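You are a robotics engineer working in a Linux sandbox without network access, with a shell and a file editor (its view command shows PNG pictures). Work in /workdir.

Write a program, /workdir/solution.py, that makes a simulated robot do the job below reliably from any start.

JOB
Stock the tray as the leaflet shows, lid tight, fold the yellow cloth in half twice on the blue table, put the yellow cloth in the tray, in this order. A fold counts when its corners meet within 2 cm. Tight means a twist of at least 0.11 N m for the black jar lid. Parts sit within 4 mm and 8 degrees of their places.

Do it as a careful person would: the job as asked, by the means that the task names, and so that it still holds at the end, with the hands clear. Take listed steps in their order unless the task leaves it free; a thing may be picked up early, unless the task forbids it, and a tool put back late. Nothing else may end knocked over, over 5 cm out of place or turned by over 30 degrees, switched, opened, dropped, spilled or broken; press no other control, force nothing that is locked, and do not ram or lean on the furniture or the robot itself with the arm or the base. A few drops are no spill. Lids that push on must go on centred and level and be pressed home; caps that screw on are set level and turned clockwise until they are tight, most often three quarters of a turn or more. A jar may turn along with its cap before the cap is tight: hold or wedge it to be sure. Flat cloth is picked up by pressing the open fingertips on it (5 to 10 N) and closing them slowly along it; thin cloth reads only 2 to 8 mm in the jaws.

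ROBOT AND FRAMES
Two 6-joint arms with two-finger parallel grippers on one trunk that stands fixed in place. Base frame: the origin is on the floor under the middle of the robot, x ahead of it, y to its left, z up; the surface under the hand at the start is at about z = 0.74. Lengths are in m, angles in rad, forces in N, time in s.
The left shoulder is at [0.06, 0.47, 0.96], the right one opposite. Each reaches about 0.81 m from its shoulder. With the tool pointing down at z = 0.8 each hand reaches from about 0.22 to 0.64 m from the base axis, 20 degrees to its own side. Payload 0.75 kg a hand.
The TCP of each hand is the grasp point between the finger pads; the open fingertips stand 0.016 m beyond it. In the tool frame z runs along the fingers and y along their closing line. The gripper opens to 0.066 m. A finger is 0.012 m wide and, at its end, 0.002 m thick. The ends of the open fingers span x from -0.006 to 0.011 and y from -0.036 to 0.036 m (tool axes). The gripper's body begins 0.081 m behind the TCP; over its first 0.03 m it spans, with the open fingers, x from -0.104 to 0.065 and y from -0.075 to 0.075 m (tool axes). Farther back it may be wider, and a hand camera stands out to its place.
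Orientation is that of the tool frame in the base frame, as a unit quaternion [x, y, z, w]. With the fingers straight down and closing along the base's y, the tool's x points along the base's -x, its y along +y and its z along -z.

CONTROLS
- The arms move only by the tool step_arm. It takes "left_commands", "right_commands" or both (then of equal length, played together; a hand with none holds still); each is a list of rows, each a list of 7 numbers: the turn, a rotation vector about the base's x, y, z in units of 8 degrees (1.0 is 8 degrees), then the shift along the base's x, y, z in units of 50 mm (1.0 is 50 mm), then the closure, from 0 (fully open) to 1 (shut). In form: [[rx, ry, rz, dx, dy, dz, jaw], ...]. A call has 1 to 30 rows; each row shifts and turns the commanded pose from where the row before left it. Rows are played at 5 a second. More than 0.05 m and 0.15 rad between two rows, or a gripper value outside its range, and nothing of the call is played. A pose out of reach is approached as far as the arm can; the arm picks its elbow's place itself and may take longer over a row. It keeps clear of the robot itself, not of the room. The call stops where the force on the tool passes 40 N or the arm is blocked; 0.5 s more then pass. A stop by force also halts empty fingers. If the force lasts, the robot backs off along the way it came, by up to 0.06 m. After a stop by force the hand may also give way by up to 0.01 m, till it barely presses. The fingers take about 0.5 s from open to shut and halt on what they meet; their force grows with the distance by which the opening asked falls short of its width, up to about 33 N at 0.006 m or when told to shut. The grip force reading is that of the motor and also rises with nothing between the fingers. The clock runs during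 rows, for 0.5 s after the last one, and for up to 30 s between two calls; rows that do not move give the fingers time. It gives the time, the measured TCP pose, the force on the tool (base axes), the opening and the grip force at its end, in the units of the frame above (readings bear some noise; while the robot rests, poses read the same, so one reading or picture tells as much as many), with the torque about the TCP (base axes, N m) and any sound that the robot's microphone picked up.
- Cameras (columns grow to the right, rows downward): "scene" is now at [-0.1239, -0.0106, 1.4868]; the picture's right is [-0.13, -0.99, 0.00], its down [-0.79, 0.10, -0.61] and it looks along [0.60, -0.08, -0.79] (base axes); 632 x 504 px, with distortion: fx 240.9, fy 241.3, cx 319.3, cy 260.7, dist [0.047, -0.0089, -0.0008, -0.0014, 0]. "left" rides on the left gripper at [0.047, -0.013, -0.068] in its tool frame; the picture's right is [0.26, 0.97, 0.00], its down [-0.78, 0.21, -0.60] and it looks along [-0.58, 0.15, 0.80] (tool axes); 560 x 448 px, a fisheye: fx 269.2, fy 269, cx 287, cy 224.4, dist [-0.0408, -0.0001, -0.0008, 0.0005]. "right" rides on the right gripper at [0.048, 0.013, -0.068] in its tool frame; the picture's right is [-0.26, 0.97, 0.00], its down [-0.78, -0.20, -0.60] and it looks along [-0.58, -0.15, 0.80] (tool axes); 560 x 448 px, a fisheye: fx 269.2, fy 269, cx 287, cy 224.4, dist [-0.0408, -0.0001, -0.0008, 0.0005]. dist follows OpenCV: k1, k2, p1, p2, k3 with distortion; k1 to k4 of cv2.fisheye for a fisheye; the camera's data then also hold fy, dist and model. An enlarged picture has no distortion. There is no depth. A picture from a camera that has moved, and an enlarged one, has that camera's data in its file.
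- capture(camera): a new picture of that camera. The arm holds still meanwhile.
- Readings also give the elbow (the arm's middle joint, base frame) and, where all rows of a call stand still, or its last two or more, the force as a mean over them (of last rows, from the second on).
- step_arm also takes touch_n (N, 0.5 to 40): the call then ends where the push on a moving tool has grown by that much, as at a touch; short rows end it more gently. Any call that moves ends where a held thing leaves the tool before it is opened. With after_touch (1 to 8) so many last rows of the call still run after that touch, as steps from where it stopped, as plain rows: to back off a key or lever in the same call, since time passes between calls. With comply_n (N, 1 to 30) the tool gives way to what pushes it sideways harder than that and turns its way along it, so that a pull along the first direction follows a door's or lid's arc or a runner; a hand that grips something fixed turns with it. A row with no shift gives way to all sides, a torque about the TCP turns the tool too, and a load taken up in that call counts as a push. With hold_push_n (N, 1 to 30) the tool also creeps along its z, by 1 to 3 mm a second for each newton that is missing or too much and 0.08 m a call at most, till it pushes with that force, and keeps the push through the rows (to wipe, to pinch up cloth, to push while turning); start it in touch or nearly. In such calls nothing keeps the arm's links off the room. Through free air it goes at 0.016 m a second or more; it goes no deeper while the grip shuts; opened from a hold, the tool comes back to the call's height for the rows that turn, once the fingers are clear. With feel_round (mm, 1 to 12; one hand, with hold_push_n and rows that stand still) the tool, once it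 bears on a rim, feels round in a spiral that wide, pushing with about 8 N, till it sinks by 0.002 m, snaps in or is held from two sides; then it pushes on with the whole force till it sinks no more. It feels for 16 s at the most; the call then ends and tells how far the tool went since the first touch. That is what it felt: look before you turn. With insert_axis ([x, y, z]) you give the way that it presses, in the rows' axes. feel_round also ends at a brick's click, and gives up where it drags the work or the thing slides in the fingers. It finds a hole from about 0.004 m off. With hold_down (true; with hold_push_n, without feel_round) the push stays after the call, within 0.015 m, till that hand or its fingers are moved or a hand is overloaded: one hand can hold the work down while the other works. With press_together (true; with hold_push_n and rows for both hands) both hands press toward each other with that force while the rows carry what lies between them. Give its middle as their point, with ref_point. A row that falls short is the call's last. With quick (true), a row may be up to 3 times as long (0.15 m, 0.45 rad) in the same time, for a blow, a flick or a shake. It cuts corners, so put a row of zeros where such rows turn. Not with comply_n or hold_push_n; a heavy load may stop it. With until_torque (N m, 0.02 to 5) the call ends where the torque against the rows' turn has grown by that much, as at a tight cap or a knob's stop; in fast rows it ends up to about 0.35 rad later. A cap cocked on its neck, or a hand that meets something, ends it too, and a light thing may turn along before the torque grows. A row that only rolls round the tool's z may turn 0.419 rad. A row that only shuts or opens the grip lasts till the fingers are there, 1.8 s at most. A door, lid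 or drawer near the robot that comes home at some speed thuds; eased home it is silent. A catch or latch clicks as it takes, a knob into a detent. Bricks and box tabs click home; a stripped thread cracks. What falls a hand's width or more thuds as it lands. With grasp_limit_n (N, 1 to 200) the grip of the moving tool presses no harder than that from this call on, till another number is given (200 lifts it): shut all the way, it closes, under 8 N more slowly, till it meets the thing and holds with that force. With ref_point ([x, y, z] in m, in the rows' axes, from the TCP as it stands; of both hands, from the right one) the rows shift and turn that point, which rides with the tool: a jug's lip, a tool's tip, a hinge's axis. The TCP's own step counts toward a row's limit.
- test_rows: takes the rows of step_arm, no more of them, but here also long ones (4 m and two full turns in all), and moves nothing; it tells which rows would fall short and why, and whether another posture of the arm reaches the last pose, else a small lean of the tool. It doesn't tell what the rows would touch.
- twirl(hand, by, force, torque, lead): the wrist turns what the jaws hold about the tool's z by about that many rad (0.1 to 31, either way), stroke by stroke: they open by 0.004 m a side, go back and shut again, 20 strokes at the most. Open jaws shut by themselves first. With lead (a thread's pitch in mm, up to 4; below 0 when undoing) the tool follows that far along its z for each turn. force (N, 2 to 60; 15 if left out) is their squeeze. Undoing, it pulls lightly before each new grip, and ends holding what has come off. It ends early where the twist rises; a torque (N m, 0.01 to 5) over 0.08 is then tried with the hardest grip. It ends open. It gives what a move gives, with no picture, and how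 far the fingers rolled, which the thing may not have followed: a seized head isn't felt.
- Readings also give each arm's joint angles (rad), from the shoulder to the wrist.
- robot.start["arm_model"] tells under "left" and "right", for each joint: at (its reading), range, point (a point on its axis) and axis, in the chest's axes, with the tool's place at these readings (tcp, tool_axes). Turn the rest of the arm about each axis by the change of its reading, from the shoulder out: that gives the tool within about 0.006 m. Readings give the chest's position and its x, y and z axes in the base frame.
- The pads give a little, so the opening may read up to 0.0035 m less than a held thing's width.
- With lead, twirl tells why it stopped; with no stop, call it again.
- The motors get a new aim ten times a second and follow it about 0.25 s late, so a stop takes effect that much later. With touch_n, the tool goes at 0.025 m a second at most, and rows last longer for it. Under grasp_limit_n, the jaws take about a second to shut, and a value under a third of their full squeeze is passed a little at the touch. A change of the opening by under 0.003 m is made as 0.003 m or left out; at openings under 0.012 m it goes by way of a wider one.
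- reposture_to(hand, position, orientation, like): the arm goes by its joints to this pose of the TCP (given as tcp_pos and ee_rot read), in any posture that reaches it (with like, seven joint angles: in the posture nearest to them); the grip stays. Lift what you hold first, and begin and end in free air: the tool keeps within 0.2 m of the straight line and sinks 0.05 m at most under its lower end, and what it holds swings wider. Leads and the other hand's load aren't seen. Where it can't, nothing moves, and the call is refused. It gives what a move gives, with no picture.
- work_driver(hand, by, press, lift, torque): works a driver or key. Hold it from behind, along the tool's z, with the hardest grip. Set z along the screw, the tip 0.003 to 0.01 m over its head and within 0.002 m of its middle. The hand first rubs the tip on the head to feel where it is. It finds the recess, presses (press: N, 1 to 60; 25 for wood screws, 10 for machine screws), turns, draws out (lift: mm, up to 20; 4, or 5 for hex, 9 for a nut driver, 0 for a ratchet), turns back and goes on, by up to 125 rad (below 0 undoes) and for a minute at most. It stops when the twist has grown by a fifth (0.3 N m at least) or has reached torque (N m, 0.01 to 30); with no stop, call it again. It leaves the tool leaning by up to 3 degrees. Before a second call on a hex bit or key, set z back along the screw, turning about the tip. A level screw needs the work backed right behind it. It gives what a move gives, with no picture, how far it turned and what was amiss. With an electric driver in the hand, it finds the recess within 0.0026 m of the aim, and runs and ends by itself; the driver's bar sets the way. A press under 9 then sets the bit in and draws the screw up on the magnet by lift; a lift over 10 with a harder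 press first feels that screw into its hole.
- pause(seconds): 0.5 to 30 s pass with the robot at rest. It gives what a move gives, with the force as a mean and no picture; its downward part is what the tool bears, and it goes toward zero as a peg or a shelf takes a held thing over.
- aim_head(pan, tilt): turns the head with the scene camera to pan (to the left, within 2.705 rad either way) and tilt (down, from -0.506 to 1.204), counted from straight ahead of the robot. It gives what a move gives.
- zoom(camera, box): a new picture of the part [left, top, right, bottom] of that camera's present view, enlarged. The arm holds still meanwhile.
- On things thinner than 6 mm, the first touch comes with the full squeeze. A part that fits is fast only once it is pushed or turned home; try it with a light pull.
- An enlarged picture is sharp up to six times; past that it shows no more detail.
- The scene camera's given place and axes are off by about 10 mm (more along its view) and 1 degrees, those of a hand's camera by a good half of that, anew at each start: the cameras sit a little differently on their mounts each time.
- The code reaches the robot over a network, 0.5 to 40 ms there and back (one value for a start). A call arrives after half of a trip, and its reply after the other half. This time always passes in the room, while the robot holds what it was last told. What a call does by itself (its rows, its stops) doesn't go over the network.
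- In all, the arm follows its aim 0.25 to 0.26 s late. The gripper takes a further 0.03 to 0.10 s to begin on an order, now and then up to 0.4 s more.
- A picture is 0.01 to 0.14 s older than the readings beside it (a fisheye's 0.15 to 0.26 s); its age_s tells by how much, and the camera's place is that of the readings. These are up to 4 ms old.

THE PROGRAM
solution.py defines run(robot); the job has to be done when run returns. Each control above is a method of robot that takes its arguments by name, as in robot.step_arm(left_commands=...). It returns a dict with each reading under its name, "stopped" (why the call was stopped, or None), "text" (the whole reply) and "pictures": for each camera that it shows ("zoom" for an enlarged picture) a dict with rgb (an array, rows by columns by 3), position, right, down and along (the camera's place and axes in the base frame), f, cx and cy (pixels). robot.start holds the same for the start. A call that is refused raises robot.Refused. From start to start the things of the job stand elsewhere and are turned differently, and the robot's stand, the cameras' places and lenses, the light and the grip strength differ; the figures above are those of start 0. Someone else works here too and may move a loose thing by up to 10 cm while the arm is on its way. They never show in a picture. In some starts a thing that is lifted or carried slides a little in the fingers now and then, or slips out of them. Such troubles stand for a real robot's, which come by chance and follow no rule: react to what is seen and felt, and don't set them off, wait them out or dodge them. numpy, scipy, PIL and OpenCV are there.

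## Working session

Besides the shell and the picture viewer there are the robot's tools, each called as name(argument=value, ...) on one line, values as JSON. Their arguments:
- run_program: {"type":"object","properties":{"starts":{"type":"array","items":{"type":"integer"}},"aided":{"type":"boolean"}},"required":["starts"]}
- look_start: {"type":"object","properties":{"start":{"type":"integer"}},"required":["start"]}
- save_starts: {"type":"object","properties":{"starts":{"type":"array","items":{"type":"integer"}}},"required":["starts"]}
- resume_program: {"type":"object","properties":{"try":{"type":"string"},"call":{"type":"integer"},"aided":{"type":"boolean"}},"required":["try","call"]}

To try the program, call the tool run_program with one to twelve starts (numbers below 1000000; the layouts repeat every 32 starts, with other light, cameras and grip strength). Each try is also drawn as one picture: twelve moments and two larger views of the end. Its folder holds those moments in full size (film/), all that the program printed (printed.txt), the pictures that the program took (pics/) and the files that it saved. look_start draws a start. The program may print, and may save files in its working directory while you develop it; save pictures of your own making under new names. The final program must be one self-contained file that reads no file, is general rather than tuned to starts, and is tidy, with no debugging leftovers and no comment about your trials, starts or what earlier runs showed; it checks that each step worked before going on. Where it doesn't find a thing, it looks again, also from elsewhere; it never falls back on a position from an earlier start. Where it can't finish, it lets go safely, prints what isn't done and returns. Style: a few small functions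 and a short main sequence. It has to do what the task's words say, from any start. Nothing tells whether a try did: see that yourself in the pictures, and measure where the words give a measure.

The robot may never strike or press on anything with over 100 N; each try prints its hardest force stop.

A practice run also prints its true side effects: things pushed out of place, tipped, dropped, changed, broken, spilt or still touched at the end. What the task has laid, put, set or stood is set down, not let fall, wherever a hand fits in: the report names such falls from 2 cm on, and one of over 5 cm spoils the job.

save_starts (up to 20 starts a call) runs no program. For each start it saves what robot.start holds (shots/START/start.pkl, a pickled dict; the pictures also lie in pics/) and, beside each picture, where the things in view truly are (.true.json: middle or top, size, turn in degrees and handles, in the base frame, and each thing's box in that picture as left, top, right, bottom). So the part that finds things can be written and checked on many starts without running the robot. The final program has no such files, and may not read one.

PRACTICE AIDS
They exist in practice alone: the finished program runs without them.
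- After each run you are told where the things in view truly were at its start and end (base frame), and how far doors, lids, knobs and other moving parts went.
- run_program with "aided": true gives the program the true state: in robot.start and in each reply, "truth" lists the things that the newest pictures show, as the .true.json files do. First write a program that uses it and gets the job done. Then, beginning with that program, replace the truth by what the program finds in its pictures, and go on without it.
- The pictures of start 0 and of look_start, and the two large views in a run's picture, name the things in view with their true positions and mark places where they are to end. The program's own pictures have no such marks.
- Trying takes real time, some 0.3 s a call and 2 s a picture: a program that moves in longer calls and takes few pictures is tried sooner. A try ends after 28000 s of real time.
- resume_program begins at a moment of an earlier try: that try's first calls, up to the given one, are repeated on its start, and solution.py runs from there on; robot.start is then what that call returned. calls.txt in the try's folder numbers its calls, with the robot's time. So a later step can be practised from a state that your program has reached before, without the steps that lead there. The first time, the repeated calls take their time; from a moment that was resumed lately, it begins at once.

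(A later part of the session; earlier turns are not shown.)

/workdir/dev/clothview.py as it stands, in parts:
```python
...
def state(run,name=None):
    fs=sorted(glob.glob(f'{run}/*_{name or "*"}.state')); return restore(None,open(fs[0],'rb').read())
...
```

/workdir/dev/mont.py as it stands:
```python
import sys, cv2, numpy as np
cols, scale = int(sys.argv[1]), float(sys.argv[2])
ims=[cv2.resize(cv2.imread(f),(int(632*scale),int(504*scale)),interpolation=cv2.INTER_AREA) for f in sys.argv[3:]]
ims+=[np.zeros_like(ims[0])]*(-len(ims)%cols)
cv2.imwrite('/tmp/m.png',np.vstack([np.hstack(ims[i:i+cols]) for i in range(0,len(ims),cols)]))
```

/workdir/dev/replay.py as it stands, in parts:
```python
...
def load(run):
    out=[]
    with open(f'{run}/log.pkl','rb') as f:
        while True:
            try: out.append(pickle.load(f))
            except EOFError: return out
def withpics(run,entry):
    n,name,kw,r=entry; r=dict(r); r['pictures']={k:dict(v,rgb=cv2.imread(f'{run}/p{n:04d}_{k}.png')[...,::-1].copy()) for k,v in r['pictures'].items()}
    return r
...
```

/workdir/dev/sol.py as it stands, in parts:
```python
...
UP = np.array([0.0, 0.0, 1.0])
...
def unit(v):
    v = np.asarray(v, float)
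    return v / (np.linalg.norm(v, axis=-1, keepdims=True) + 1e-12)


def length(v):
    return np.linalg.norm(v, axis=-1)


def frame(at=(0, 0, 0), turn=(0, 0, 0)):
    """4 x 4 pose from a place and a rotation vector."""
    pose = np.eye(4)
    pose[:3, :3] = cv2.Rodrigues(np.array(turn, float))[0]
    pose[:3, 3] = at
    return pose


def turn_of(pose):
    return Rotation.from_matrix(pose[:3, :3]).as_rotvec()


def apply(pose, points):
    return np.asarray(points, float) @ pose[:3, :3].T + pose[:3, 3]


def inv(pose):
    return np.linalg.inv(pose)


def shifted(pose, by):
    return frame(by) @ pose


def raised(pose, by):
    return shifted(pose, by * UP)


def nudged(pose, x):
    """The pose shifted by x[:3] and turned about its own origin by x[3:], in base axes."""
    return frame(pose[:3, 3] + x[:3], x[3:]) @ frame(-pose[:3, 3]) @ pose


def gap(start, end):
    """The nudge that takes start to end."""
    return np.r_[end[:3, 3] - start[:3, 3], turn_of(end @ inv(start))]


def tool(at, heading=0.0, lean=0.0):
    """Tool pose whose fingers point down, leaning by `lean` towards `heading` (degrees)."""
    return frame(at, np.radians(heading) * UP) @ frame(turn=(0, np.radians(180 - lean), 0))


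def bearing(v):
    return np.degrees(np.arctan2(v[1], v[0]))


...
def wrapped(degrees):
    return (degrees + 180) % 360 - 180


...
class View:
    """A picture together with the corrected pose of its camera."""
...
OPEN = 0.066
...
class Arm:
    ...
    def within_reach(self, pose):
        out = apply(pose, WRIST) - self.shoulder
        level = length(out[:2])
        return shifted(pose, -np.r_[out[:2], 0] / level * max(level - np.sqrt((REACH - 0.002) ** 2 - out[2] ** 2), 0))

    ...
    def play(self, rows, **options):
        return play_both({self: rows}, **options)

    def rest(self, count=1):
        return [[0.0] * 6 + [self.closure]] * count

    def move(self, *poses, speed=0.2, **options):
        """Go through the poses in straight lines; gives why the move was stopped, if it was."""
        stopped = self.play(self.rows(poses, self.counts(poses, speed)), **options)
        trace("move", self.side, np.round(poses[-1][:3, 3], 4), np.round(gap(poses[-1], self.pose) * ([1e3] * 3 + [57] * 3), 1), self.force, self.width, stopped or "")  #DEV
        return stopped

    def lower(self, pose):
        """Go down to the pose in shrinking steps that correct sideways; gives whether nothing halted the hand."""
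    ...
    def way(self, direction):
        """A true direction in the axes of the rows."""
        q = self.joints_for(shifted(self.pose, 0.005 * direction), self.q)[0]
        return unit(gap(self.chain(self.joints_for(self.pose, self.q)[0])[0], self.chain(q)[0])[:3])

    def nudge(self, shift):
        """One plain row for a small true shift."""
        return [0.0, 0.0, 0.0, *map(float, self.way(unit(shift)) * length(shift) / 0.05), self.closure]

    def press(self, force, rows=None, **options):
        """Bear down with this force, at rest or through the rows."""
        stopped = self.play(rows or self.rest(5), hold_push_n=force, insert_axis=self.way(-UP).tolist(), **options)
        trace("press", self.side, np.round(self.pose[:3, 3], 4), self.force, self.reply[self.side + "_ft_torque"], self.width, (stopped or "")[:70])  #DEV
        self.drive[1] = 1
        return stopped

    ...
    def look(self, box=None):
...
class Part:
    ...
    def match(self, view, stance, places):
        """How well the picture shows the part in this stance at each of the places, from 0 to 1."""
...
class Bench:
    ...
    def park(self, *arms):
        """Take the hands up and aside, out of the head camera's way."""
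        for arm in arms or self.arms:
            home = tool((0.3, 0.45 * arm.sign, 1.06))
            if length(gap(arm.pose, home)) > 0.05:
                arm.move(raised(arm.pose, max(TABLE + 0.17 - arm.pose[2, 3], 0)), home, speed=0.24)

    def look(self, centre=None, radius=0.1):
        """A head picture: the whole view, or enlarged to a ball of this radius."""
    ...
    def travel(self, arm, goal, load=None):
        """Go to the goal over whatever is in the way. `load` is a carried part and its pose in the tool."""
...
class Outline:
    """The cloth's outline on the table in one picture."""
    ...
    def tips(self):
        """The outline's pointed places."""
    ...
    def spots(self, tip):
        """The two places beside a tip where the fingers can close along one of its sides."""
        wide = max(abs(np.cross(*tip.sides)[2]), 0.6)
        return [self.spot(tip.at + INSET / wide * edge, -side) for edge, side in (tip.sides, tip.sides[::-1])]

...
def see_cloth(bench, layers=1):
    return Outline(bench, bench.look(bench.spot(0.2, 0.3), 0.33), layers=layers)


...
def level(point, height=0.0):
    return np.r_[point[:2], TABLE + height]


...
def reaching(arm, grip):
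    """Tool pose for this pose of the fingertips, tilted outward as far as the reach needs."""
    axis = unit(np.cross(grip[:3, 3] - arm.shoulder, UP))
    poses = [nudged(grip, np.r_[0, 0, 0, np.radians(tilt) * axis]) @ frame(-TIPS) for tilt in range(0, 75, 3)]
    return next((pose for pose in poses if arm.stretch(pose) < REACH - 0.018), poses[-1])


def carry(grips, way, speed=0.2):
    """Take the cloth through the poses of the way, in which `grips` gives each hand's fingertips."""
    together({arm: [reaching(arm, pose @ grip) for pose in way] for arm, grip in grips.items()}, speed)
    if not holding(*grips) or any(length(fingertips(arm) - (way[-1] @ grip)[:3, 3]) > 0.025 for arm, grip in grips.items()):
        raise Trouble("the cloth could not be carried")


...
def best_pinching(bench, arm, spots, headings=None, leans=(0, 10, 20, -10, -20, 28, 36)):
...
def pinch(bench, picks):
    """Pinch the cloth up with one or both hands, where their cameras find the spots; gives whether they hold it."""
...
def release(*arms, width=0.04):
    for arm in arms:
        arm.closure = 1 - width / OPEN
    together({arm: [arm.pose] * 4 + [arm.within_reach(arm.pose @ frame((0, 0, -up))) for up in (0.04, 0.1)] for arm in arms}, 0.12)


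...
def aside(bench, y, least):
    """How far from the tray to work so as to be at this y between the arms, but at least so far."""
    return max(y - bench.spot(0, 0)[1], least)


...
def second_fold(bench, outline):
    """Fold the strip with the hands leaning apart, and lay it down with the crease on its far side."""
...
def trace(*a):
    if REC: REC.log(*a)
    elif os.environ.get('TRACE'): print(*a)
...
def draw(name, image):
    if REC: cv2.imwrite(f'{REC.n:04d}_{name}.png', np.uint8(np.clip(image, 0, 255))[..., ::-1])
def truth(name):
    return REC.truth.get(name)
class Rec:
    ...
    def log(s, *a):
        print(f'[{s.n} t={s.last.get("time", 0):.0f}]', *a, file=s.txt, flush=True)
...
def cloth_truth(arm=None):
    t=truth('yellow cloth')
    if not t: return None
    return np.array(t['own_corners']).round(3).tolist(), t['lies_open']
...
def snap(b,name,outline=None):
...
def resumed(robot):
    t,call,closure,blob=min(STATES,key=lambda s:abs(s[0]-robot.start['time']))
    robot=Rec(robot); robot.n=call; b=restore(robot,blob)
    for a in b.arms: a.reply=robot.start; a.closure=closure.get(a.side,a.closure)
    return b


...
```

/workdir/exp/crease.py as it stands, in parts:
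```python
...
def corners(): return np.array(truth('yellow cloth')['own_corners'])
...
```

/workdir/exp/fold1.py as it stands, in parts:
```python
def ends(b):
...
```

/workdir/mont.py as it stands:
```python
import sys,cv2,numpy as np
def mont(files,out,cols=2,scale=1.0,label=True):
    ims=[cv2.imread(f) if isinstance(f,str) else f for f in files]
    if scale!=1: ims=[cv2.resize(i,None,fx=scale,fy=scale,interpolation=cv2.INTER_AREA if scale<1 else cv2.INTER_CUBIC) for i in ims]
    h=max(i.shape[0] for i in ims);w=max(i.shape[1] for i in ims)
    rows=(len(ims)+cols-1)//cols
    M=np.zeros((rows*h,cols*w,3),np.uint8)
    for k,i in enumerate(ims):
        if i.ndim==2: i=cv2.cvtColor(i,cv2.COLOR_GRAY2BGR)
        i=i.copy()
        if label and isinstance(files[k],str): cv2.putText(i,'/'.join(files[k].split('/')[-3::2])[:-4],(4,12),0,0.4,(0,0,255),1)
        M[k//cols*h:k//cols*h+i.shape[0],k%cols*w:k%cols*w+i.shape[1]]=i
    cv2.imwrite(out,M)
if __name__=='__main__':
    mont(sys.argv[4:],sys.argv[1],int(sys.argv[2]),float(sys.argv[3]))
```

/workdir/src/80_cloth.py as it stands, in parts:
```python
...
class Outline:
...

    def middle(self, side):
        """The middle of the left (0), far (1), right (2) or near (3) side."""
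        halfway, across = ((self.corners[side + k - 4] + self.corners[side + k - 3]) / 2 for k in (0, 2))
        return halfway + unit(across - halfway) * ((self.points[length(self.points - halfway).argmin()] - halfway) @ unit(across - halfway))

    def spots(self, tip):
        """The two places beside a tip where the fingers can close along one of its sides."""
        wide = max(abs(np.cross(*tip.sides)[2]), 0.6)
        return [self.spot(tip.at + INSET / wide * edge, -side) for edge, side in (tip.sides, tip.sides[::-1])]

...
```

View /tmp/m.png

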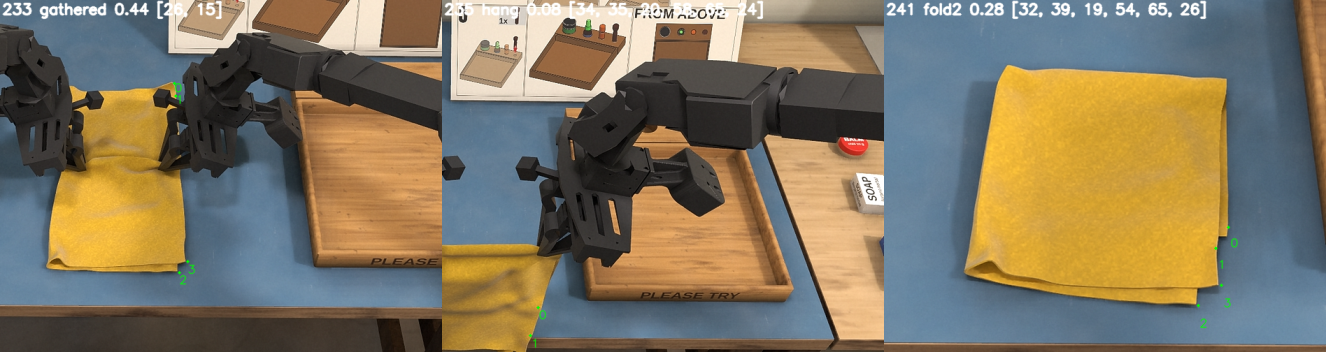

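```bash
cd /workdir && cat > exp/iron.py <<'E'
VARIANT={'limit':4000}
def shot(b,k,name):
    b.left.move(raised(b.left.pose,0.0)); c=np.array(truth('yellow cloth')['own_corners'])[k]
    v=b.look(c,0.07); draw('snap',v.rgb); trace(name,cloth_truth())
def run(robot):
    b=resumed(robot); b.park(); see_cloth(b); arm=b.left
    for k in (1,0):
        cs=np.array(truth('yellow cloth')['own_corners']); c=cs[k]; out=unit(level(c)-level(cs.mean(0)))
        shot(b,k,'before')
        arm.closure=1.0
        hd=bearing(out)+180 if k==1 else bearing(out)
        hd=wrapped(hd)
        pose=lambda far,z: reaching(arm,tool(level(c+far*out,z),hd))
        b.travel(arm,arm.within_reach(pose(-0.012,0.06))); arm.lower(pose(-0.012,0.004)); arm.press(10,arm.rest(10)); arm.move(pose(-0.012,0.05),pose(-0.012,0.2)); b.park(arm)
        shot(b,k,'pressed')
        b.travel(arm,arm.within_reach(pose(-0.05,0.06))); arm.move(pose(-0.05,0.02)); arm.move(pose(-0.05,0.006),speed=0.05); arm.move(pose(0.02,0.005),speed=0.05);  arm.move(pose(0.02,0.05),pose(0,0.2)); b.park(arm)
        shot(b,k,'stroked')
E
python3 build.py exp/iron.py 025_start22:178
```

```text
(no output)
```

resume_program(try="025_start22", call=178, aided=true)

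```text
start 22: the program ran to its end; ended at 320 s after 45 calls; force stops 0; side effects: trial jar on the floor; trial lid on the floor; trial stick on the floor; trial spray on the floor; trial roller broken; picture: runs/028_start22/film.png
truly, at the start (base frame, m): white tester jar middle [0.499, 0.01, 0.766], turned -136.0 degrees; tester spray middle [0.444, 0.144, 0.779], turned 176.0 degrees; orange roll-on middle [0.545, 0.153, 0.775], turned -170.0 degrees; massage stick middle [0.435, -0.09, 0.749], turned -56.0 degrees; black jar lid middle [0.576, -0.104, 0.747], turned -17.0 degrees; yellow cloth middle [0.602, 0.344, 0.757], its own corners [[0.551, 0.283, 0.741], [0.54, 0.451, 0.746], [0.644, 0.32, 0.76], [0.657, 0.205, 0.741]], 30% lying open; blue table top [0.596, 0.018, 0.74], turned 90.0 degrees; tray top [0.466, -0.282, 0.746], turned -90.0 degrees
truly, at the end (base frame, m): white tester jar middle [0.236, 0.213, 0.022], turned -174.0 degrees; tester spray middle [0.301, 0.006, 0.015], turned 89.0 degrees; orange roll-on middle [-8.395, 3.447, -59.966], turned -168.0 degrees; massage stick middle [0.148, -0.332, 0.01], turned 101.0 degrees; black jar lid middle [0.209, -0.212, 0.007], turned -68.0 degrees; yellow cloth middle [0.541, 0.052, 0.742], its own corners [[0.714, 0.183, 0.754], [0.405, 0.22, 0.747], [0.366, -0.087, 0.741], [0.678, -0.121, 0.748]], 99% lying open; blue table top [0.596, 0.018, 0.74], turned 90.0 degrees; tray top [0.466, -0.282, 0.746], turned -90.0 degrees; spray carton middle [0.396, -0.56, 0.756], turned -6.0 degrees; soap middle [0.511, -0.56, 0.75], turned -6.0 degrees; gift box right front ear middle [0.375, -0.726, 0.741], turned to -0.0 degrees (shut 90.0, open 0.0); wooden tray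 middle [0.5, -0.282, 0.755], turned -90.0 degrees; red coupling middle [0.566, 0.572, 0.748], turned 90.0 degrees; gift box inner wall middle [0.496, -0.673, 0.741], turned to -0.0 degrees (shut 90.0, open 0.0); blue coupling middle [0.511, 0.672, 0.748], turned 90.0 degrees
truly, parts that move: gift box right front ear turns from 90 (shut) to 0 (open) degrees: -0 at the start, -0 to -0 on the way, -0 at the end; gift box inner wall turns from 90 (shut) to 0 (open) degrees: -0 at the start, -0 to -0 on the way, -0 at the end; gift box wall top turns from 90 (shut) to 0 (open) degrees: -0 at the start, -0 to -0 on the way, -0 at the end; gift box front wall turns from 90 (shut) to 0 (open) degrees: -0 at the start, -0 to -0 on the way, -0 at the end
```

```bash
cd /workdir && grep -v "\] move" runs/028_start22/log.txt | cut -c1-200; cd runs/028_start22 && python3 ../../dev/mont.py 3 0.6 *_snap.png
```

```text
[181 t=262] before ([[0.694, 0.167, 0.757], [0.395, 0.208, 0.753], [0.35, -0.102, 0.741], [0.663, -0.129, 0.748]], 0.97)
[189 t=272] press left [0.4047 0.1957 0.7574] [-0.7 -0.5 12.5] [0.09, 0.06, -0.02] 0.0 
[193 t=277] pressed ([[0.694, 0.168, 0.757], [0.391, 0.202, 0.748], [0.35, -0.102, 0.741], [0.663, -0.129, 0.748]], 0.97)
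[201 t=289] stroked ([[0.694, 0.169, 0.757], [0.385, 0.208, 0.747], [0.35, -0.101, 0.741], [0.663, -0.129, 0.748]], 0.98)
[203 t=290] before ([[0.694, 0.169, 0.757], [0.385, 0.208, 0.747], [0.35, -0.101, 0.741], [0.663, -0.129, 0.748]], 0.98)
[211 t=302] press left [0.6842 0.1639 0.7577] [-7.7  3.1 11.7] [0.07, 0.19, -0.05] 0.0 
[215 t=307] pressed ([[0.695, 0.169, 0.755], [0.389, 0.209, 0.747], [0.35, -0.1, 0.741], [0.663, -0.13, 0.748]], 0.98)
[223 t=320] stroked ([[0.714, 0.183, 0.754], [0.405, 0.22, 0.747], [0.366, -0.087, 0.741], [0.678, -0.121, 0.748]], 0.99)
```

View /tmp/m.png

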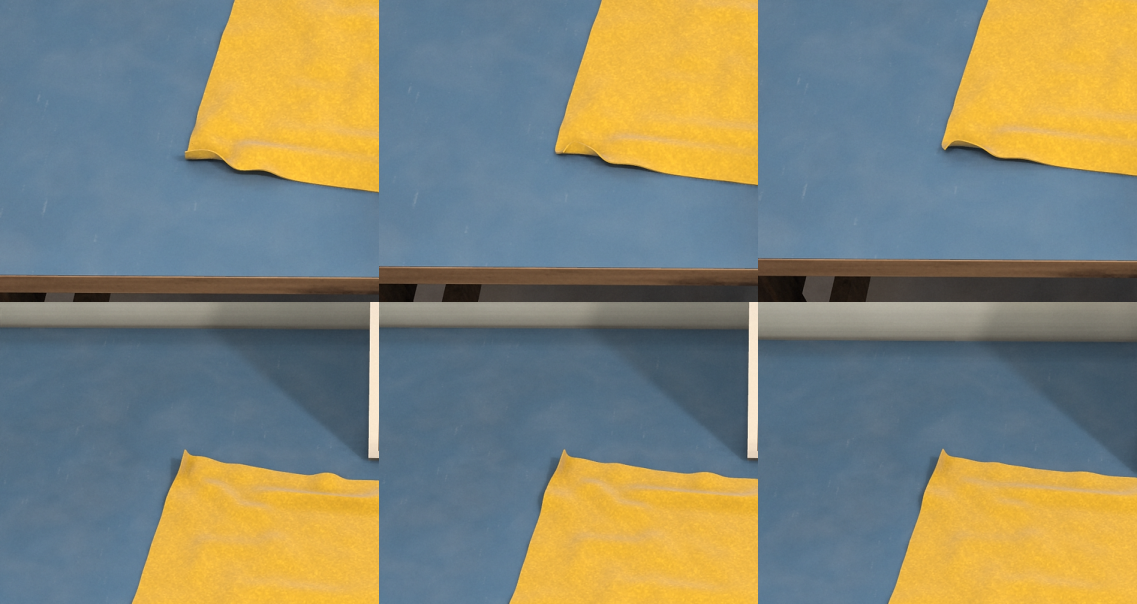

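```bash
cd /workdir && cat > exp/gentle.py <<'E'
VARIANT={'limit':4000}
def shot(b,k,name):
    b.left.play(b.left.rest()); c=np.array(truth('yellow cloth')['own_corners'])[k]
    v=b.look(c,0.07); draw('snap',v.rgb); trace(name,cloth_truth())
def sweep2(arm,pick,end):
    down=arm.way(-UP).tolist()
    arm.play(arm.rest(5),hold_push_n=7,insert_axis=down)
    step=arm.nudge(-pick.spot.out*(arm.width/2+0.004)/6)[:6]
    closures,arm.closure,arm.drive[1]=np.linspace(arm.closure,end,7)[1:],end,1
    arm.play([step+[float(c)] for c in closures]+arm.rest(3),hold_push_n=7,insert_axis=down)
    trace('swept',arm.width,arm.reply[arm.side+'_grip_force'])
def run(robot):
    b=resumed(robot); b.park(); o=see_cloth(b); arm=b.right
    shot(b,2,'before')
    tip=min(o.tips(),key=lambda t:length(t.at-o.corners[3]))
    spot=min(o.spots(tip),key=lambda s:s.out[0]); pick=best_pinching(b,arm,[spot])
    for end in (1-0.006/OPEN,1-0.003/OPEN,1.0):
        arm.closure=1-pick.span/OPEN
        b.travel(arm,raised(pick.pose,0.03)); arm.lower(raised(pick.pose,0.005)); sweep2(arm,pick,end)
        arm.move(shifted(pick.pose,(0.03,0.03,0.09))); arm.play(arm.rest(30)); b.look(); trace('lifted',arm.width,arm.reply[arm.side+'_grip_force'],cloth_truth()); arm.play(arm.rest(30))
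        arm.move(shifted(pick.pose,(-0.005,0,0.01)),speed=0.1); release(arm); b.park(arm); shot(b,2,'after')
        o=see_cloth(b); tip=min(o.tips(),key=lambda t:length(t.at-o.corners[3]))
        spot=min(o.spots(tip),key=lambda s:s.out[0]); pick=best_pinching(b,arm,[spot])
E
python3 build.py exp/gentle.py 025_start22:178
```

```text
(no output)
```

resume_program(try="025_start22", call=178, aided=true)

```text
start 22: the program ran to its end; ended at 367 s after 54 calls; force stops 0; side effects: trial jar on the floor; trial lid on the floor; trial stick on the floor; trial spray on the floor; trial roller broken; picture: runs/029_start22/film.png
truly, at the start (base frame, m): white tester jar middle [0.499, 0.01, 0.766], turned -136.0 degrees; tester spray middle [0.444, 0.144, 0.779], turned 176.0 degrees; orange roll-on middle [0.545, 0.153, 0.775], turned -170.0 degrees; massage stick middle [0.435, -0.09, 0.749], turned -56.0 degrees; black jar lid middle [0.576, -0.104, 0.747], turned -17.0 degrees; yellow cloth middle [0.602, 0.344, 0.757], its own corners [[0.551, 0.283, 0.741], [0.54, 0.451, 0.746], [0.644, 0.32, 0.76], [0.657, 0.205, 0.741]], 30% lying open; blue table top [0.596, 0.018, 0.74], turned 90.0 degrees; tray top [0.466, -0.282, 0.746], turned -90.0 degrees
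truly, at the end (base frame, m): white tester jar middle [0.236, 0.213, 0.022], turned -174.0 degrees; tester spray middle [0.301, 0.006, 0.015], turned 89.0 degrees; orange roll-on middle [-8.395, 3.447, -59.966], turned -168.0 degrees; massage stick middle [0.148, -0.332, 0.01], turned 101.0 degrees; black jar lid middle [0.209, -0.212, 0.007], turned -68.0 degrees; yellow cloth middle [0.508, 0.03, 0.742], its own corners [[0.682, 0.16, 0.757], [0.381, 0.199, 0.753], [0.335, -0.105, 0.747], [0.641, -0.142, 0.748]], 97% lying open; blue table top [0.596, 0.018, 0.74], turned 90.0 degrees; tray top [0.466, -0.282, 0.746], turned -90.0 degrees; spray carton middle [0.396, -0.56, 0.756], turned -6.0 degrees; soap middle [0.511, -0.56, 0.75], turned -6.0 degrees; wooden tray middle [0.5, -0.282, 0.755], turned -90.0 degrees; gift box right front ear middle [0.375, -0.726, 0.741], turned to -0.0 degrees (shut 90.0, open 0.0); red coupling middle [0.566, 0.572, 0.748], turned 90.0 degrees; gift box inner wall middle [0.496, -0.673, 0.741], turned to -0.0 degrees (shut 90.0, open 0.0); blue coupling middle [0.511, 0.672, 0.748], turned 90.0 degrees
truly, parts that move: gift box right front ear turns from 90 (shut) to 0 (open) degrees: -0 at the start, -0 to -0 on the way, -0 at the end; gift box inner wall turns from 90 (shut) to 0 (open) degrees: -0 at the start, -0 to -0 on the way, -0 at the end
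```

```bash
cd /workdir && grep -v "\] move" runs/029_start22/log.txt | cut -c1-200; cd runs/029_start22 && python3 ../../dev/mont.py 4 0.6 *_snap.png
```

```text
[181 t=262] before ([[0.694, 0.167, 0.757], [0.395, 0.208, 0.753], [0.35, -0.102, 0.741], [0.663, -0.129, 0.748]], 0.97)
[188 t=273] swept 0.0062 0.1
[191 t=281] lifted 0.0065 0.1 ([[0.693, 0.169, 0.757], [0.392, 0.206, 0.753], [0.352, -0.102, 0.741], [0.661, -0.131, 0.748]], 0.97)
[197 t=296] after ([[0.693, 0.169, 0.757], [0.392, 0.206, 0.753], [0.352, -0.102, 0.741], [0.661, -0.131, 0.748]], 0.97)
[205 t=309] swept 0.0019 16.7
[208 t=318] lifted 0.0037 0.1 ([[0.689, 0.168, 0.757], [0.387, 0.2, 0.753], [0.345, -0.101, 0.744], [0.653, -0.135, 0.748]], 0.96)
[214 t=332] after ([[0.689, 0.168, 0.757], [0.387, 0.2, 0.753], [0.345, -0.102, 0.744], [0.653, -0.135, 0.748]], 0.97)
[222 t=344] swept 0.0047 3.0
[225 t=352] lifted 0.0019 19.7 ([[0.688, 0.166, 0.757], [0.387, 0.201, 0.753], [0.388, -0.084, 0.841], [0.647, -0.138, 0.748]], 0.9)
[231 t=366] after ([[0.682, 0.16, 0.757], [0.381, 0.199, 0.753], [0.335, -0.105, 0.747], [0.641, -0.142, 0.748]], 0.97)
```

View /tmp/m.png

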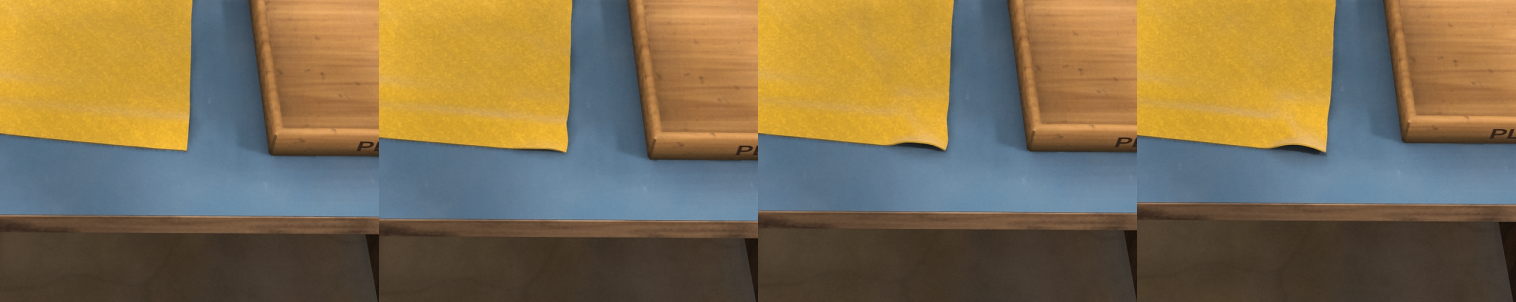

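```bash
cd /workdir && python3 - <<'E'
import re
p='src/80_cloth.py'; s=open(p).read()
a=s.index("    def middle(self, side):"); b=s.index("    def spots(self, tip):")
s=s[:a]+'''    def straight(self):
        """The corners where the sides would meet if nothing curled up. What stands up seems to lie farther off."""
        lines = []
        for start, end in zip(self.corners, np.roll(self.corners, -1, 0)):
            along, out = unit(end - start), unit(np.cross(UP, end - start))
            far, off = (self.points - start) @ along / length(end - start), (self.points - start) @ out
            share = 50 + 25 * out @ unit(self.view.eye - start)
            halves = [(np.abs(far - middle) < 0.2) & (np.abs(off) < 0.04) for middle in (0.26, 0.74)]
            a, b = (start + middle * (end - start) + np.percentile(off[half], share) * out for middle, half in zip((0.26, 0.74), halves))
            lines.append(np.cross(np.r_[a[:2], 1], np.r_[b[:2], 1]))
        meets = np.cross(np.roll(lines, 1, 0), lines)
        return meets / meets[:, 2:] * (1, 1, self.centre[2])

'''+s[b:]
open(p,'w').write(s)
E
cat > dev/chk87.py <<'E'
import sys; sys.path.insert(0,'dev')
from replay import *
E
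sed -n 1,40p dev/replay.py; cat dev/chk86.py
```

```text
import sys; sys.path.insert(0,'/workdir/dev')
import numpy as np, pickle, cv2, glob, os
import sol
from sol import *
def load(run):
    out=[]
    with open(f'{run}/log.pkl','rb') as f:
        while True:
            try: out.append(pickle.load(f))
            except EOFError: return out
def withpics(run,entry):
    n,name,kw,r=entry; r=dict(r); r['pictures']={k:dict(v,rgb=cv2.imread(f'{run}/p{n:04d}_{k}.png')[...,::-1].copy()) for k,v in r['pictures'].items()}
    return r
class Replay:
    """gives back the logged replies in order, whatever is asked"""
    class Refused(Exception): pass
    def __init__(s,run):
        s.run=run; s.log=load(run); s.start=withpics(run,s.log[0]); s.n=0
    def __getattr__(s,name):
        def call(**kw):
            while True:
                s.n+=1
                if s.log[s.n][1]==name or name=='step_arm': break
            if s.log[s.n][1]!=name: s.n-=1; return s.last
            r=withpics(s.run,s.log[s.n])
            if name=='step_arm':
                while s.log[s.n+1][1]=='step_arm' and False: s.n+=1
                s.last=r
            return r
        return call
def truths(log):
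    t={}
    for n,name,kw,r in log:
        for x in r.get('truth') or []: t[x['name']]=x
    return t
def dots(view,pts,col=(255,0,0),scale=2,img=None):
    if img is None: img=cv2.resize(np.uint8(view.rgb),None,fx=scale,fy=scale,interpolation=cv2.INTER_CUBIC)
    for u in (view.project(pts).reshape(-1,2)+0.5)*scale-0.5:
        if abs(u).max()<1e4: cv2.circle(img,(int(u[0]*16),int(u[1]*16)),16,col,-1,cv2.LINE_AA,4)
    return img
import sys,os,re; sys.path.insert(0,'/workdir/dev')
os.environ['TRACE']='1'
from clothview import *
import sol,time
for run in sorted(glob.glob('runs/022_start*')):
    b=state(run,'clear'); log=load(run)
    for l in open(run+'/log.txt'):
        m=re.match(r'\[(\d+) t=(\d+)\] snap (spread|fold1) \((\[\[.*\]\]), ([\d.]+)\)',l)
        if m and (float(m.group(5))>0.87 or m.group(3)=='fold1'):
            n=int(m.group(1))-(m.group(3)=='fold1'); o=Outline(b,View(withpics(run,log[n])['pictures']['zoom'],b.correction),layers=1+(m.group(3)=='fold1'))
            C=np.array(eval(m.group(4)))
            print(run[5:],n,round(o.share,2),o.sides.round(3),o.doubts().round(1),[int(1000*length(C[:,:2]-c[:2]).min()) for c in o.corners],o.middle(0).round(3))
            if run[-2:] in('t0','18') and m.group(3)=='spread': t=time.process_time(); best_chord(b,o,None); print(round(time.process_time()-t,1))
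```

```bash
cd /workdir && cat > exp/lay.py <<'E'
VARIANT={'limit':4000}
PATHS={'old':((0.012, 0.14), (0.15, 0.045), (0.18, 0.016)),
       'drag':((0.01,0.135),(0.08,0.115),(0.17,0.05),(0.2,0.016)),
       'high':((0.01,0.14),(0.07,0.135),(0.17,0.06),(0.2,0.016)),
       'arc':((0.02,0.145),(0.08,0.135),(0.14,0.09),(0.175,0.04),(0.19,0.016))}
def rel(hang,way):
    c=apply(inv(hang),np.array(truth('yellow cloth')['own_corners'])); return np.round(1000*c*(way,1,1)).astype(int).tolist()
def fold(bench, outline, insets, stances, hang, way):
    c=outline.straight(); ends=(c[0]+c[1])/2,(c[2]+c[3])/2
    across, picks, grips = unit(ends[0] - ends[1]), {}, {}
    yaw, span = bearing(across) - 90, length(ends[0] - ends[1]) - sum(insets)
    for arm, end, inset, (heading, leans) in zip(bench.arms, ends, insets, stances):
        spot = outline.spot(end - arm.sign * inset * across, 0 * UP, 0.2)
        picks[arm] = best_pinching(bench, arm, [spot], [yaw + heading], leans)
        grips[arm] = tool((0, arm.sign * span / 2, 0), heading, leans[0])
    trace("fold", outline.layers, c.round(3).tolist(), ends, round(yaw), cloth_truth())
    pinch(bench, picks)
    start = frame(level(sum(map(fingertips, bench.arms)) / 2, 0.175), np.radians(yaw) * UP)
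    carry(grips, [raised(start, -0.14)] + [nudged(start, part * gap(start, raised(hang, 0.17))) for part in np.linspace(0, 1, 5)], 0.14)
    for i,(name,path) in enumerate(PATHS.items()):
        if i: carry(grips,[hang@frame((way*0.1,0,0.15)),raised(hang,0.175)],0.14)
        bench.look(); trace('hang',rel(hang,way))
        carry(grips, [hang @ frame((way * x, 0, z)) for x, z in path], 0.1)
        bench.look(); trace(name,rel(hang,way),[a.width for a in grips])
    release(*grips, width=0.022)
    bench.park()
    o=see_cloth(bench, 2 * outline.layers); trace('released',rel(hang,way)); return o
def run(robot):
    b=resumed(robot); b.park(); o=see_cloth(b)
    hang = frame(b.spot(0.175, aside(b, -0.06, 0.065)), turn_of(b.desk) - np.pi / 2 * UP)
    o = fold(b, o, (0.04, 0.03), ((90, (0, 10, -10, 20)), (90, (25, 0, 10, 18, 32))), hang, -1); snap(b,'fold1',o)
    second_fold(b,o)
E
python3 build.py exp/lay.py 025_start22:178 && cat > dev/chk87.py <<'E'
import sys,os,re; sys.path.insert(0,'/workdir/dev')
from clothview import *
for run in sorted(glob.glob('runs/02[25]_start*')):
    b=state(run,'clear'); log=load(run)
    for l in open(run+'/log.txt'):
        m=re.match(r'\[(\d+) t=(\d+)\] snap (spread|fold1) \((\[\[.*\]\]), ([\d.]+)\)',l)
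        if m and (float(m.group(5))>0.93 or m.group(3)=='fold1'):
            n=int(m.group(1))-(m.group(3)=='fold1'); o=Outline(b,View(withpics(run,log[n])['pictures']['zoom'],b.correction),layers=1+(m.group(3)=='fold1'))
            C=np.array(eval(m.group(4))); c=o.straight()
            print(run[5:],n,round(o.share,2),length(c-np.roll(c,-1,0)).round(3),[np.round(1000*(C[length(C[:,:2]-k[:2]).argmin()]-k)).astype(int).tolist() for k in c if length(C[:,:2]-k[:2]).min()<0.08])
E
python3 dev/chk87.py
```

```text
022_start0 282 0.5 [0.161 0.321 0.162 0.314] [[7, -1, 7], [8, 2, 5]]
022_start18 188 0.99 [0.334 0.311 0.309 0.319] [[10, -10, 5], [-28, -4, 28], [-14, 5, 16], [0, -1, -1]]
022_start18 226 0.51 [0.163 0.323 0.159 0.321] [[-1, -4, -2], [-1, -1, -2]]
022_start22 265 0.49 [0.158 0.322 0.16  0.312] [[7, -3, 11], [5, -1, -3]]
022_start3 188 0.95 [0.292 0.314 0.326 0.318] [[-2, -2, -1], [-30, -27, 10], [-12, 5, 1], [6, 6, 15]]
022_start5 163 0.98 [0.337 0.306 0.309 0.319] [[3, 0, -1], [-27, -6, 19], [-42, 46, 7], [3, 0, -1]]
022_start5 179 0.97 [0.316 0.306 0.321 0.319] [[3, -3, -1], [0, -4, -1], [-53, 45, 6], [3, 0, -1]]
022_start6 154 0.99 [0.322 0.318 0.319 0.315] [[3, -4, 1], [-33, -17, 27], [-14, 0, 10], [16, 18, 25]]
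022_start7 169 0.5 [0.161 0.32  0.163 0.315] [[1, -8, 11], [1, -1, -1]]
022_start8 309 0.49 [0.164 0.32  0.153 0.313] [[13, 2, -1], [9, 3, 8]]
022_start9 205 0.47 [0.159 0.303 0.147 0.315] [[10, -8, -3], [9, -1, -3]]
025_start22 178 0.97 [0.308 0.309 0.318 0.32 ] [[5, -7, 11], [-2, -11, 15], [2, 0, 6], [6, 0, -1]]
025_start22 208 0.49 [0.313 0.152 0.333 0.159] [[-17, 3, 22], [12, 2, 5]]
025_start5 166 0.94 [0.302 0.306 0.316 0.32 ] [[4, -3, -1], [14, -11, -1], [2, 0, -1], [13, 12, -1]]
025_start7 236 0.97 [0.295 0.313 0.328 0.319] [[4, -4, 5], [-33, -13, 22], [-26, 6, 10], [-1, 2, -1]]
```

```bash
cd /workdir && sed -i 's|    c=outline.straight(); ends=(c\[0\]+c\[1\])/2,(c\[2\]+c\[3\])/2|    c=outline.straight(); ends=[c[i]+unit(c[j]-c[i])*np.clip(length(c[j]-c[i])/2,0.155,0.16) for i,j in ((0,1),(3,2))]|' exp/lay.py && grep -n "ends=" exp/lay.py && python3 build.py exp/lay.py 025_start22:178
```

```text
9:    c=outline.straight(); ends=[c[i]+unit(c[j]-c[i])*np.clip(length(c[j]-c[i])/2,0.155,0.16) for i,j in ((0,1),(3,2))]
```

resume_program(try="025_start22", call=178, aided=true)

```text
start 22: the program crashed; ended at 303 s after 27 calls; force stops 0; side effects: trial jar on the floor; trial lid on the floor; trial stick on the floor; trial spray on the floor; trial roller broken; compress cloth is still touched; picture: runs/030_start22/film.png
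truly, at the start (base frame, m): white tester jar middle [0.499, 0.01, 0.766], turned -136.0 degrees; tester spray middle [0.444, 0.144, 0.779], turned 176.0 degrees; orange roll-on middle [0.545, 0.153, 0.775], turned -170.0 degrees; massage stick middle [0.435, -0.09, 0.749], turned -56.0 degrees; black jar lid middle [0.576, -0.104, 0.747], turned -17.0 degrees; yellow cloth middle [0.602, 0.344, 0.757], its own corners [[0.551, 0.283, 0.741], [0.54, 0.451, 0.746], [0.644, 0.32, 0.76], [0.657, 0.205, 0.741]], 30% lying open; blue table top [0.596, 0.018, 0.74], turned 90.0 degrees; tray top [0.466, -0.282, 0.746], turned -90.0 degrees
truly, at the end (base frame, m): white tester jar middle [0.236, 0.213, 0.022], turned -174.0 degrees; tester spray middle [0.301, 0.006, 0.015], turned 89.0 degrees; orange roll-on middle [-8.395, 3.447, -59.966], turned -168.0 degrees; massage stick middle [0.148, -0.332, 0.01], turned 101.0 degrees; black jar lid middle [0.209, -0.212, 0.007], turned -68.0 degrees; yellow cloth middle [0.5, 0.05, 0.759], its own corners [[0.645, -0.033, 0.763], [0.648, -0.022, 0.741], [0.336, 0.005, 0.745], [0.346, -0.019, 0.746]], 42% lying open; blue table top [0.596, 0.018, 0.74], turned 90.0 degrees; tray top [0.466, -0.282, 0.746], turned -90.0 degrees; tray leaflet middle [0.79, -0.208, 0.873], turned -91.0 degrees; wooden tray middle [0.5, -0.282, 0.755], turned -90.0 degrees
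truly, parts that move: gift box right front ear turns from 90 (shut) to 0 (open) degrees: -0 at the start, -0 to -0 on the way, -0 at the end; gift box inner wall turns from 90 (shut) to 0 (open) degrees: -0 at the start, -0 to -0 on the way, -0 at the end
Traceback (most recent call last):
  File "solution.py", line 1673, in run
    o = fold(b, o, (0.04, 0.03), ((90, (0, 10, -10, 20)), (90, (25, 0, 10, 18, 32))), hang, -1); snap(b,'fold1',o)
  File "solution.py", line 1663, in fold
    if i: carry(grips,[hang@frame((way*0.1,0,0.15)),raised(hang,0.175)],0.14)
          ~~~~~^^^^^^^^^^^^^^^^^^^^^^^^^^^^^^^^^^^^^^^^^^^^^^^^^^^^^^^^^^^^^^
  File "solution.py", line 1262, in carry
    raise Trouble("the cloth could not be carried")
<run_path>.Trouble: the cloth could not be carried
```

```bash
cd /workdir && grep -v "\] move\|sweep\|spot" runs/030_start22/log.txt | cut -c1-260; cd runs/030_start22 && python3 ../../dev/mont.py 2 0.8 *_snap.png
```

```text
[179 t=260] fold 1 [[0.39, 0.215, 0.742], [0.696, 0.178, 0.742], [0.661, -0.129, 0.742], [0.344, -0.102, 0.742]] [array([0.5436, 0.1964, 0.742 ]), array([ 0.5028, -0.1156,  0.742 ])] -7 ([[0.694, 0.167, 0.757], [0.395, 0.208, 0.753], [0.35, -0.102, 0.741], [0.
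[198 t=290] pinch left [0.5384 0.1568 0.742 ] 0 [ 0.  0. -1.] width 0.0019  tips [0.5397 0.1553 0.7418] truth ([[0.684, 0.169, 0.756], [0.41, 0.206, 0.753], [0.366, -0.102, 0.741], [0.645, -0.134, 0.748]], 0.89)
[200 t=291] pinch right [ 0.5067 -0.0858  0.742 ] 0 [ 0.02  0.17 -0.98] width 0.009  tips [ 0.5081 -0.0783  0.7423] truth ([[0.684, 0.169, 0.756], [0.41, 0.206, 0.753], [0.366, -0.102, 0.741], [0.645, -0.134, 0.748]], 0.89)
[202 t=298] hang [[-42, 148, 38], [9, 139, 33], [12, -160, 36], [-23, -151, 21]]
[204 t=301] old [[38, 154, 26], [38, 153, 1], [53, -160, 5], [30, -149, 6]] [0.0019, 0.0081][ WARN:0@0.012] global loadsave.cpp:275 findDecoder imread_('*_snap.png'): can't open/read file: check file path/integrity
Traceback (most recent call last):
  File "/workdir/runs/030_start22/../../dev/mont.py", line 3, in <module>
    ims=[cv2.resize(cv2.imread(f),(int(632*scale),int(504*scale)),interpolation=cv2.INTER_AREA) for f in sys.argv[3:]]
         ~~~~~~~~~~^^^^^^^^^^^^^^^^^^^^^^^^^^^^^^^^^^^^^^^^^^^^^^^^^^^^^^^^^^^^^^^^^^^^^^^^^^^^
cv2.error: OpenCV(4.12.0) /io/opencv/modules/imgproc/src/resize.cpp:4208: error: (-215:Assertion failed) !ssize.empty() in function 'resize'
```

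View /tmp/m.png

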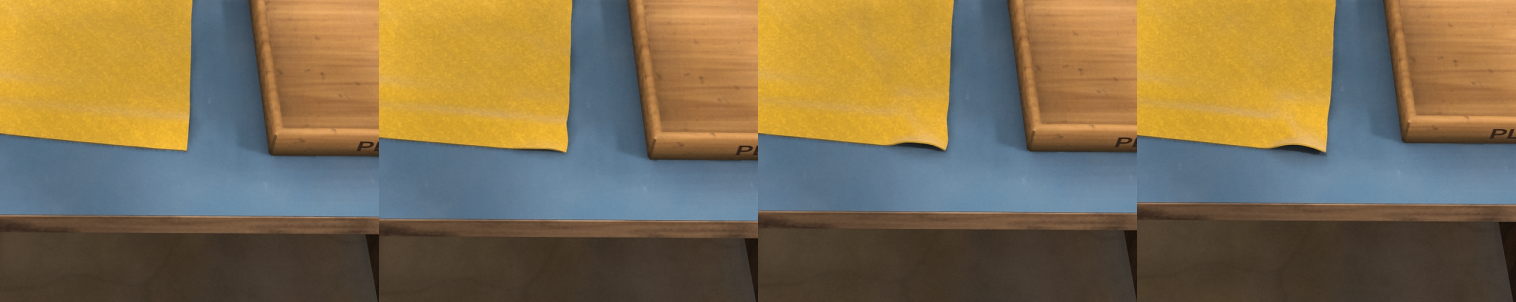

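```bash
cd /workdir && tail -6 runs/030_start22/log.txt | cut -c1-300; tail -3 runs/030_start22/calls.txt | cut -c1-300
```

```text
[202 t=298] hang [[-42, 148, 38], [9, 139, 33], [12, -160, 36], [-23, -151, 21]]
[203 t=301] move2 left [0.5944 0.1232 0.7715] [ 3.4 -1.9  3.5  0.1 -0.7 -0.5] [ 0.3 -1.9  3.1] 0.0019 
[203 t=301] move2 right [0.346  0.1165 0.7703] [10.1 -3.1  2.8  0.2 -0.  -1. ] [ -3.7 -16.3   3.7] 0.0081 
[204 t=301] old [[38, 154, 26], [38, 153, 1], [53, -160, 5], [30, -149, 6]] [0.0019, 0.0081]
[205 t=303] move2 left [ 0.589  -0.0498  0.9242] [  9.2 133.5 -77.9  23.6  19.3   2.4] [ 2.1 -2.1  0.3] 0.0019 stopped in row 4 (right hand): the held thing left the tool; the commanded pose is now the measured one
[205 t=303] move2 right [ 0.3477 -0.06    0.9303] [-10.4 136.  -82.    5.8  -2.3   0.6] [-0.6  0.2 -1. ] 0.0 stopped in row 4 (right hand): the held thing left the tool; the commanded pose is now the measured one
203 300.9 s step_arm
204 300.9 s capture
205 302.8 s step_arm
```

```bash
cd /workdir && cat dev/landing.py; python3 dev/landing.py 022 024 2>&1 | cut -c1-220; grep -n "BITES\|CREASE" dev/old85d.txt dev/old80d.txt | head
```

```text
import sys,re,ast,glob,numpy as np
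np.set_printoptions(precision=0,suppress=True)
for run in sys.argv[1:]:
  for d in sorted(glob.glob(f'/workdir/runs/{run}_start*')):
    held=None; var=''; widths=[]; lags=[]
    for l in open(d+'/log.txt'):
        if '] variant' in l: var=l.split('variant ')[1][:6]
        if '] pinch' in l: widths.append(re.search(r'width (\S+)',l).group(1)+('a' if 'again' in l else ''))
        if '] sweep' in l: lags.append(re.search(r'lag (\S+)',l).group(1))
        m=re.search(r'snap (held|fold1) \((\[\[.*?\]\])',l)
        if not m: continue
        c=np.array(ast.literal_eval(m.group(2)))
        if m.group(1)=='held':
            t=re.findall(r'array\(\[(.*?)\]\)',l)
            if len(t)==2: held=(c,np.array([[float(v) for v in u.split(',')] for u in t]),widths[-2:],lags[-2:])
        elif held:
            out=[]
            for k,side in enumerate((1,-1)):
                i=np.argsort(-side*c[:,1])[:2]; i=i[np.argsort(held[0][i,2])]
                lo,hi=c[i]; out.append(f'{"LR"[k]} gap {1000*(hi-lo)*[1,side,1]} tips {1000*(held[1][k]-lo)[:2]*[1,side]}')
            print(d.split('/')[-1],var,*out,held[2],held[3]); held=None
022_start0 {'inse L gap [ 2. -7.  2.] tips [  6. -17.] R gap [ 5. -5.  3.] tips [  7. -16.] ['0.0016', '0.002'] []
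022_start18 {'inse L gap [ 6. -6.  7.] tips [ 15. -11.] R gap [  3. -11.  14.] tips [ 10. -16.] ['0.0015', '0.0013'] []
022_start22 {'inse L gap [4. 5. 9.] tips [11. -1.] R gap [ 3. -4. 16.] tips [ 11. -14.] ['0.0019', '0.0015'] []
022_start7 {'inse L gap [-8.  1. 10.] tips [ 1. -6.] R gap [-2. -7.  6.] tips [  9. -17.] ['0.0018', '0.0016'] []
022_start8 {'inse L gap [  2. -12.  12.] tips [  4. -16.] R gap [ 3. -6. -3.] tips [  0. -13.] ['0.002', '0.0022'] []
022_start9 {'inse L gap [6. 7. 8.] tips [ 9. -9.] R gap [ -4. -12.   9.] tips [  5. -14.] ['0.0018', '0.0015'] []
024_start0 0.028  L gap [9. 1. 8.] tips [ 20. -32.] R gap [ 3. -4.  1.] tips [ 18. -32.] ['0.002', '0.0018'] ['0.7', '-3.6']
024_start2 0.028  L gap [-3.  3. 10.] tips [ 15. -31.] R gap [  7. -21.  16.] tips [ 31. -39.] ['0.0023', '0.0051'] ['0.8', '-0.6']
024_start22 0.028  L gap [ 5.  3. 11.] tips [ 21. -22.] R gap [20. -2.  2.] tips [ 23. -32.] ['0.0022', '0.0022'] ['-0.3', '1.4']
024_start3 0.014  L gap [12.  1.  2.] tips [ 27. -15.] R gap [10. -3.  7.] tips [ 23. -21.] ['0.0023', '0.0023'] ['-2.7', '2.7']
024_start4 0.014  L gap [18. 10. 11.] tips [21. -9.] R gap [  9. -19.   0.] tips [ 12. -15.] ['0.002', '0.0016'] ['4.5', '-5.8']
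024_start6 0.014  L gap [ 2. -2.  5.] tips [16. -8.] R gap [  9. -12.   8.] tips [ 28. -13.] ['0.0019', '0.0019'] ['0.9', '3.0']
024_start7 0.028  L gap [7. 2. 9.] tips [ 25. -27.] R gap [ 12. -10.   5.] tips [ 31. -33.] ['0.0022', '0.0021'] ['0.5', '0.2']
024_start8 0.028  L gap [ -3. -16.   7.] tips [  7. -36.] R gap [ 9. -4.  3.] tips [ 21. -34.] ['0.0029', '0.0029'] ['3.2', '-1.5']
024_start9 0.014  L gap [-3. -3.  6.] tips [ 19. -17.] R gap [12. -6.  2.] tips [20. -9.] ['0.0027', '0.002'] ['3.1', '-5.2']
dev/old85d.txt:4:BITES = {1: 0.03, 2: 0.036, 4: 0.044}  # by layers: how far onto the cloth the inner finger is set
dev/old85d.txt:5:CREASE = 0.012  # how much of a bite stays in the crease when the fingers let go
dev/old85d.txt:49:    span, rise = BITES[layers] + 0.008, THICK * (layers - 0.4)
dev/old85d.txt:87:        arm.closure = 1 - (BITES[layers] + 0.008) / OPEN
dev/old85d.txt:98:        arm.grip(BITES[layers] + 0.016)
dev/old85d.txt:250:    grips = lay_out(bench, span, aside(bench, y, 0.035 + insets[1]), SIDE - BITES[layers], leans)
dev/old85d.txt:257:    goal = end.pose @ frame((CREASE - BITES[layers], (insets[0] - insets[1]) / 2, 0), np.pi * UP)
dev/old85d.txt:260:    carry({arm: shifted(grip, (arm.bite - BITES[layers], 0, 0)) for arm, grip in grips.items()}, way, 0.1)
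```

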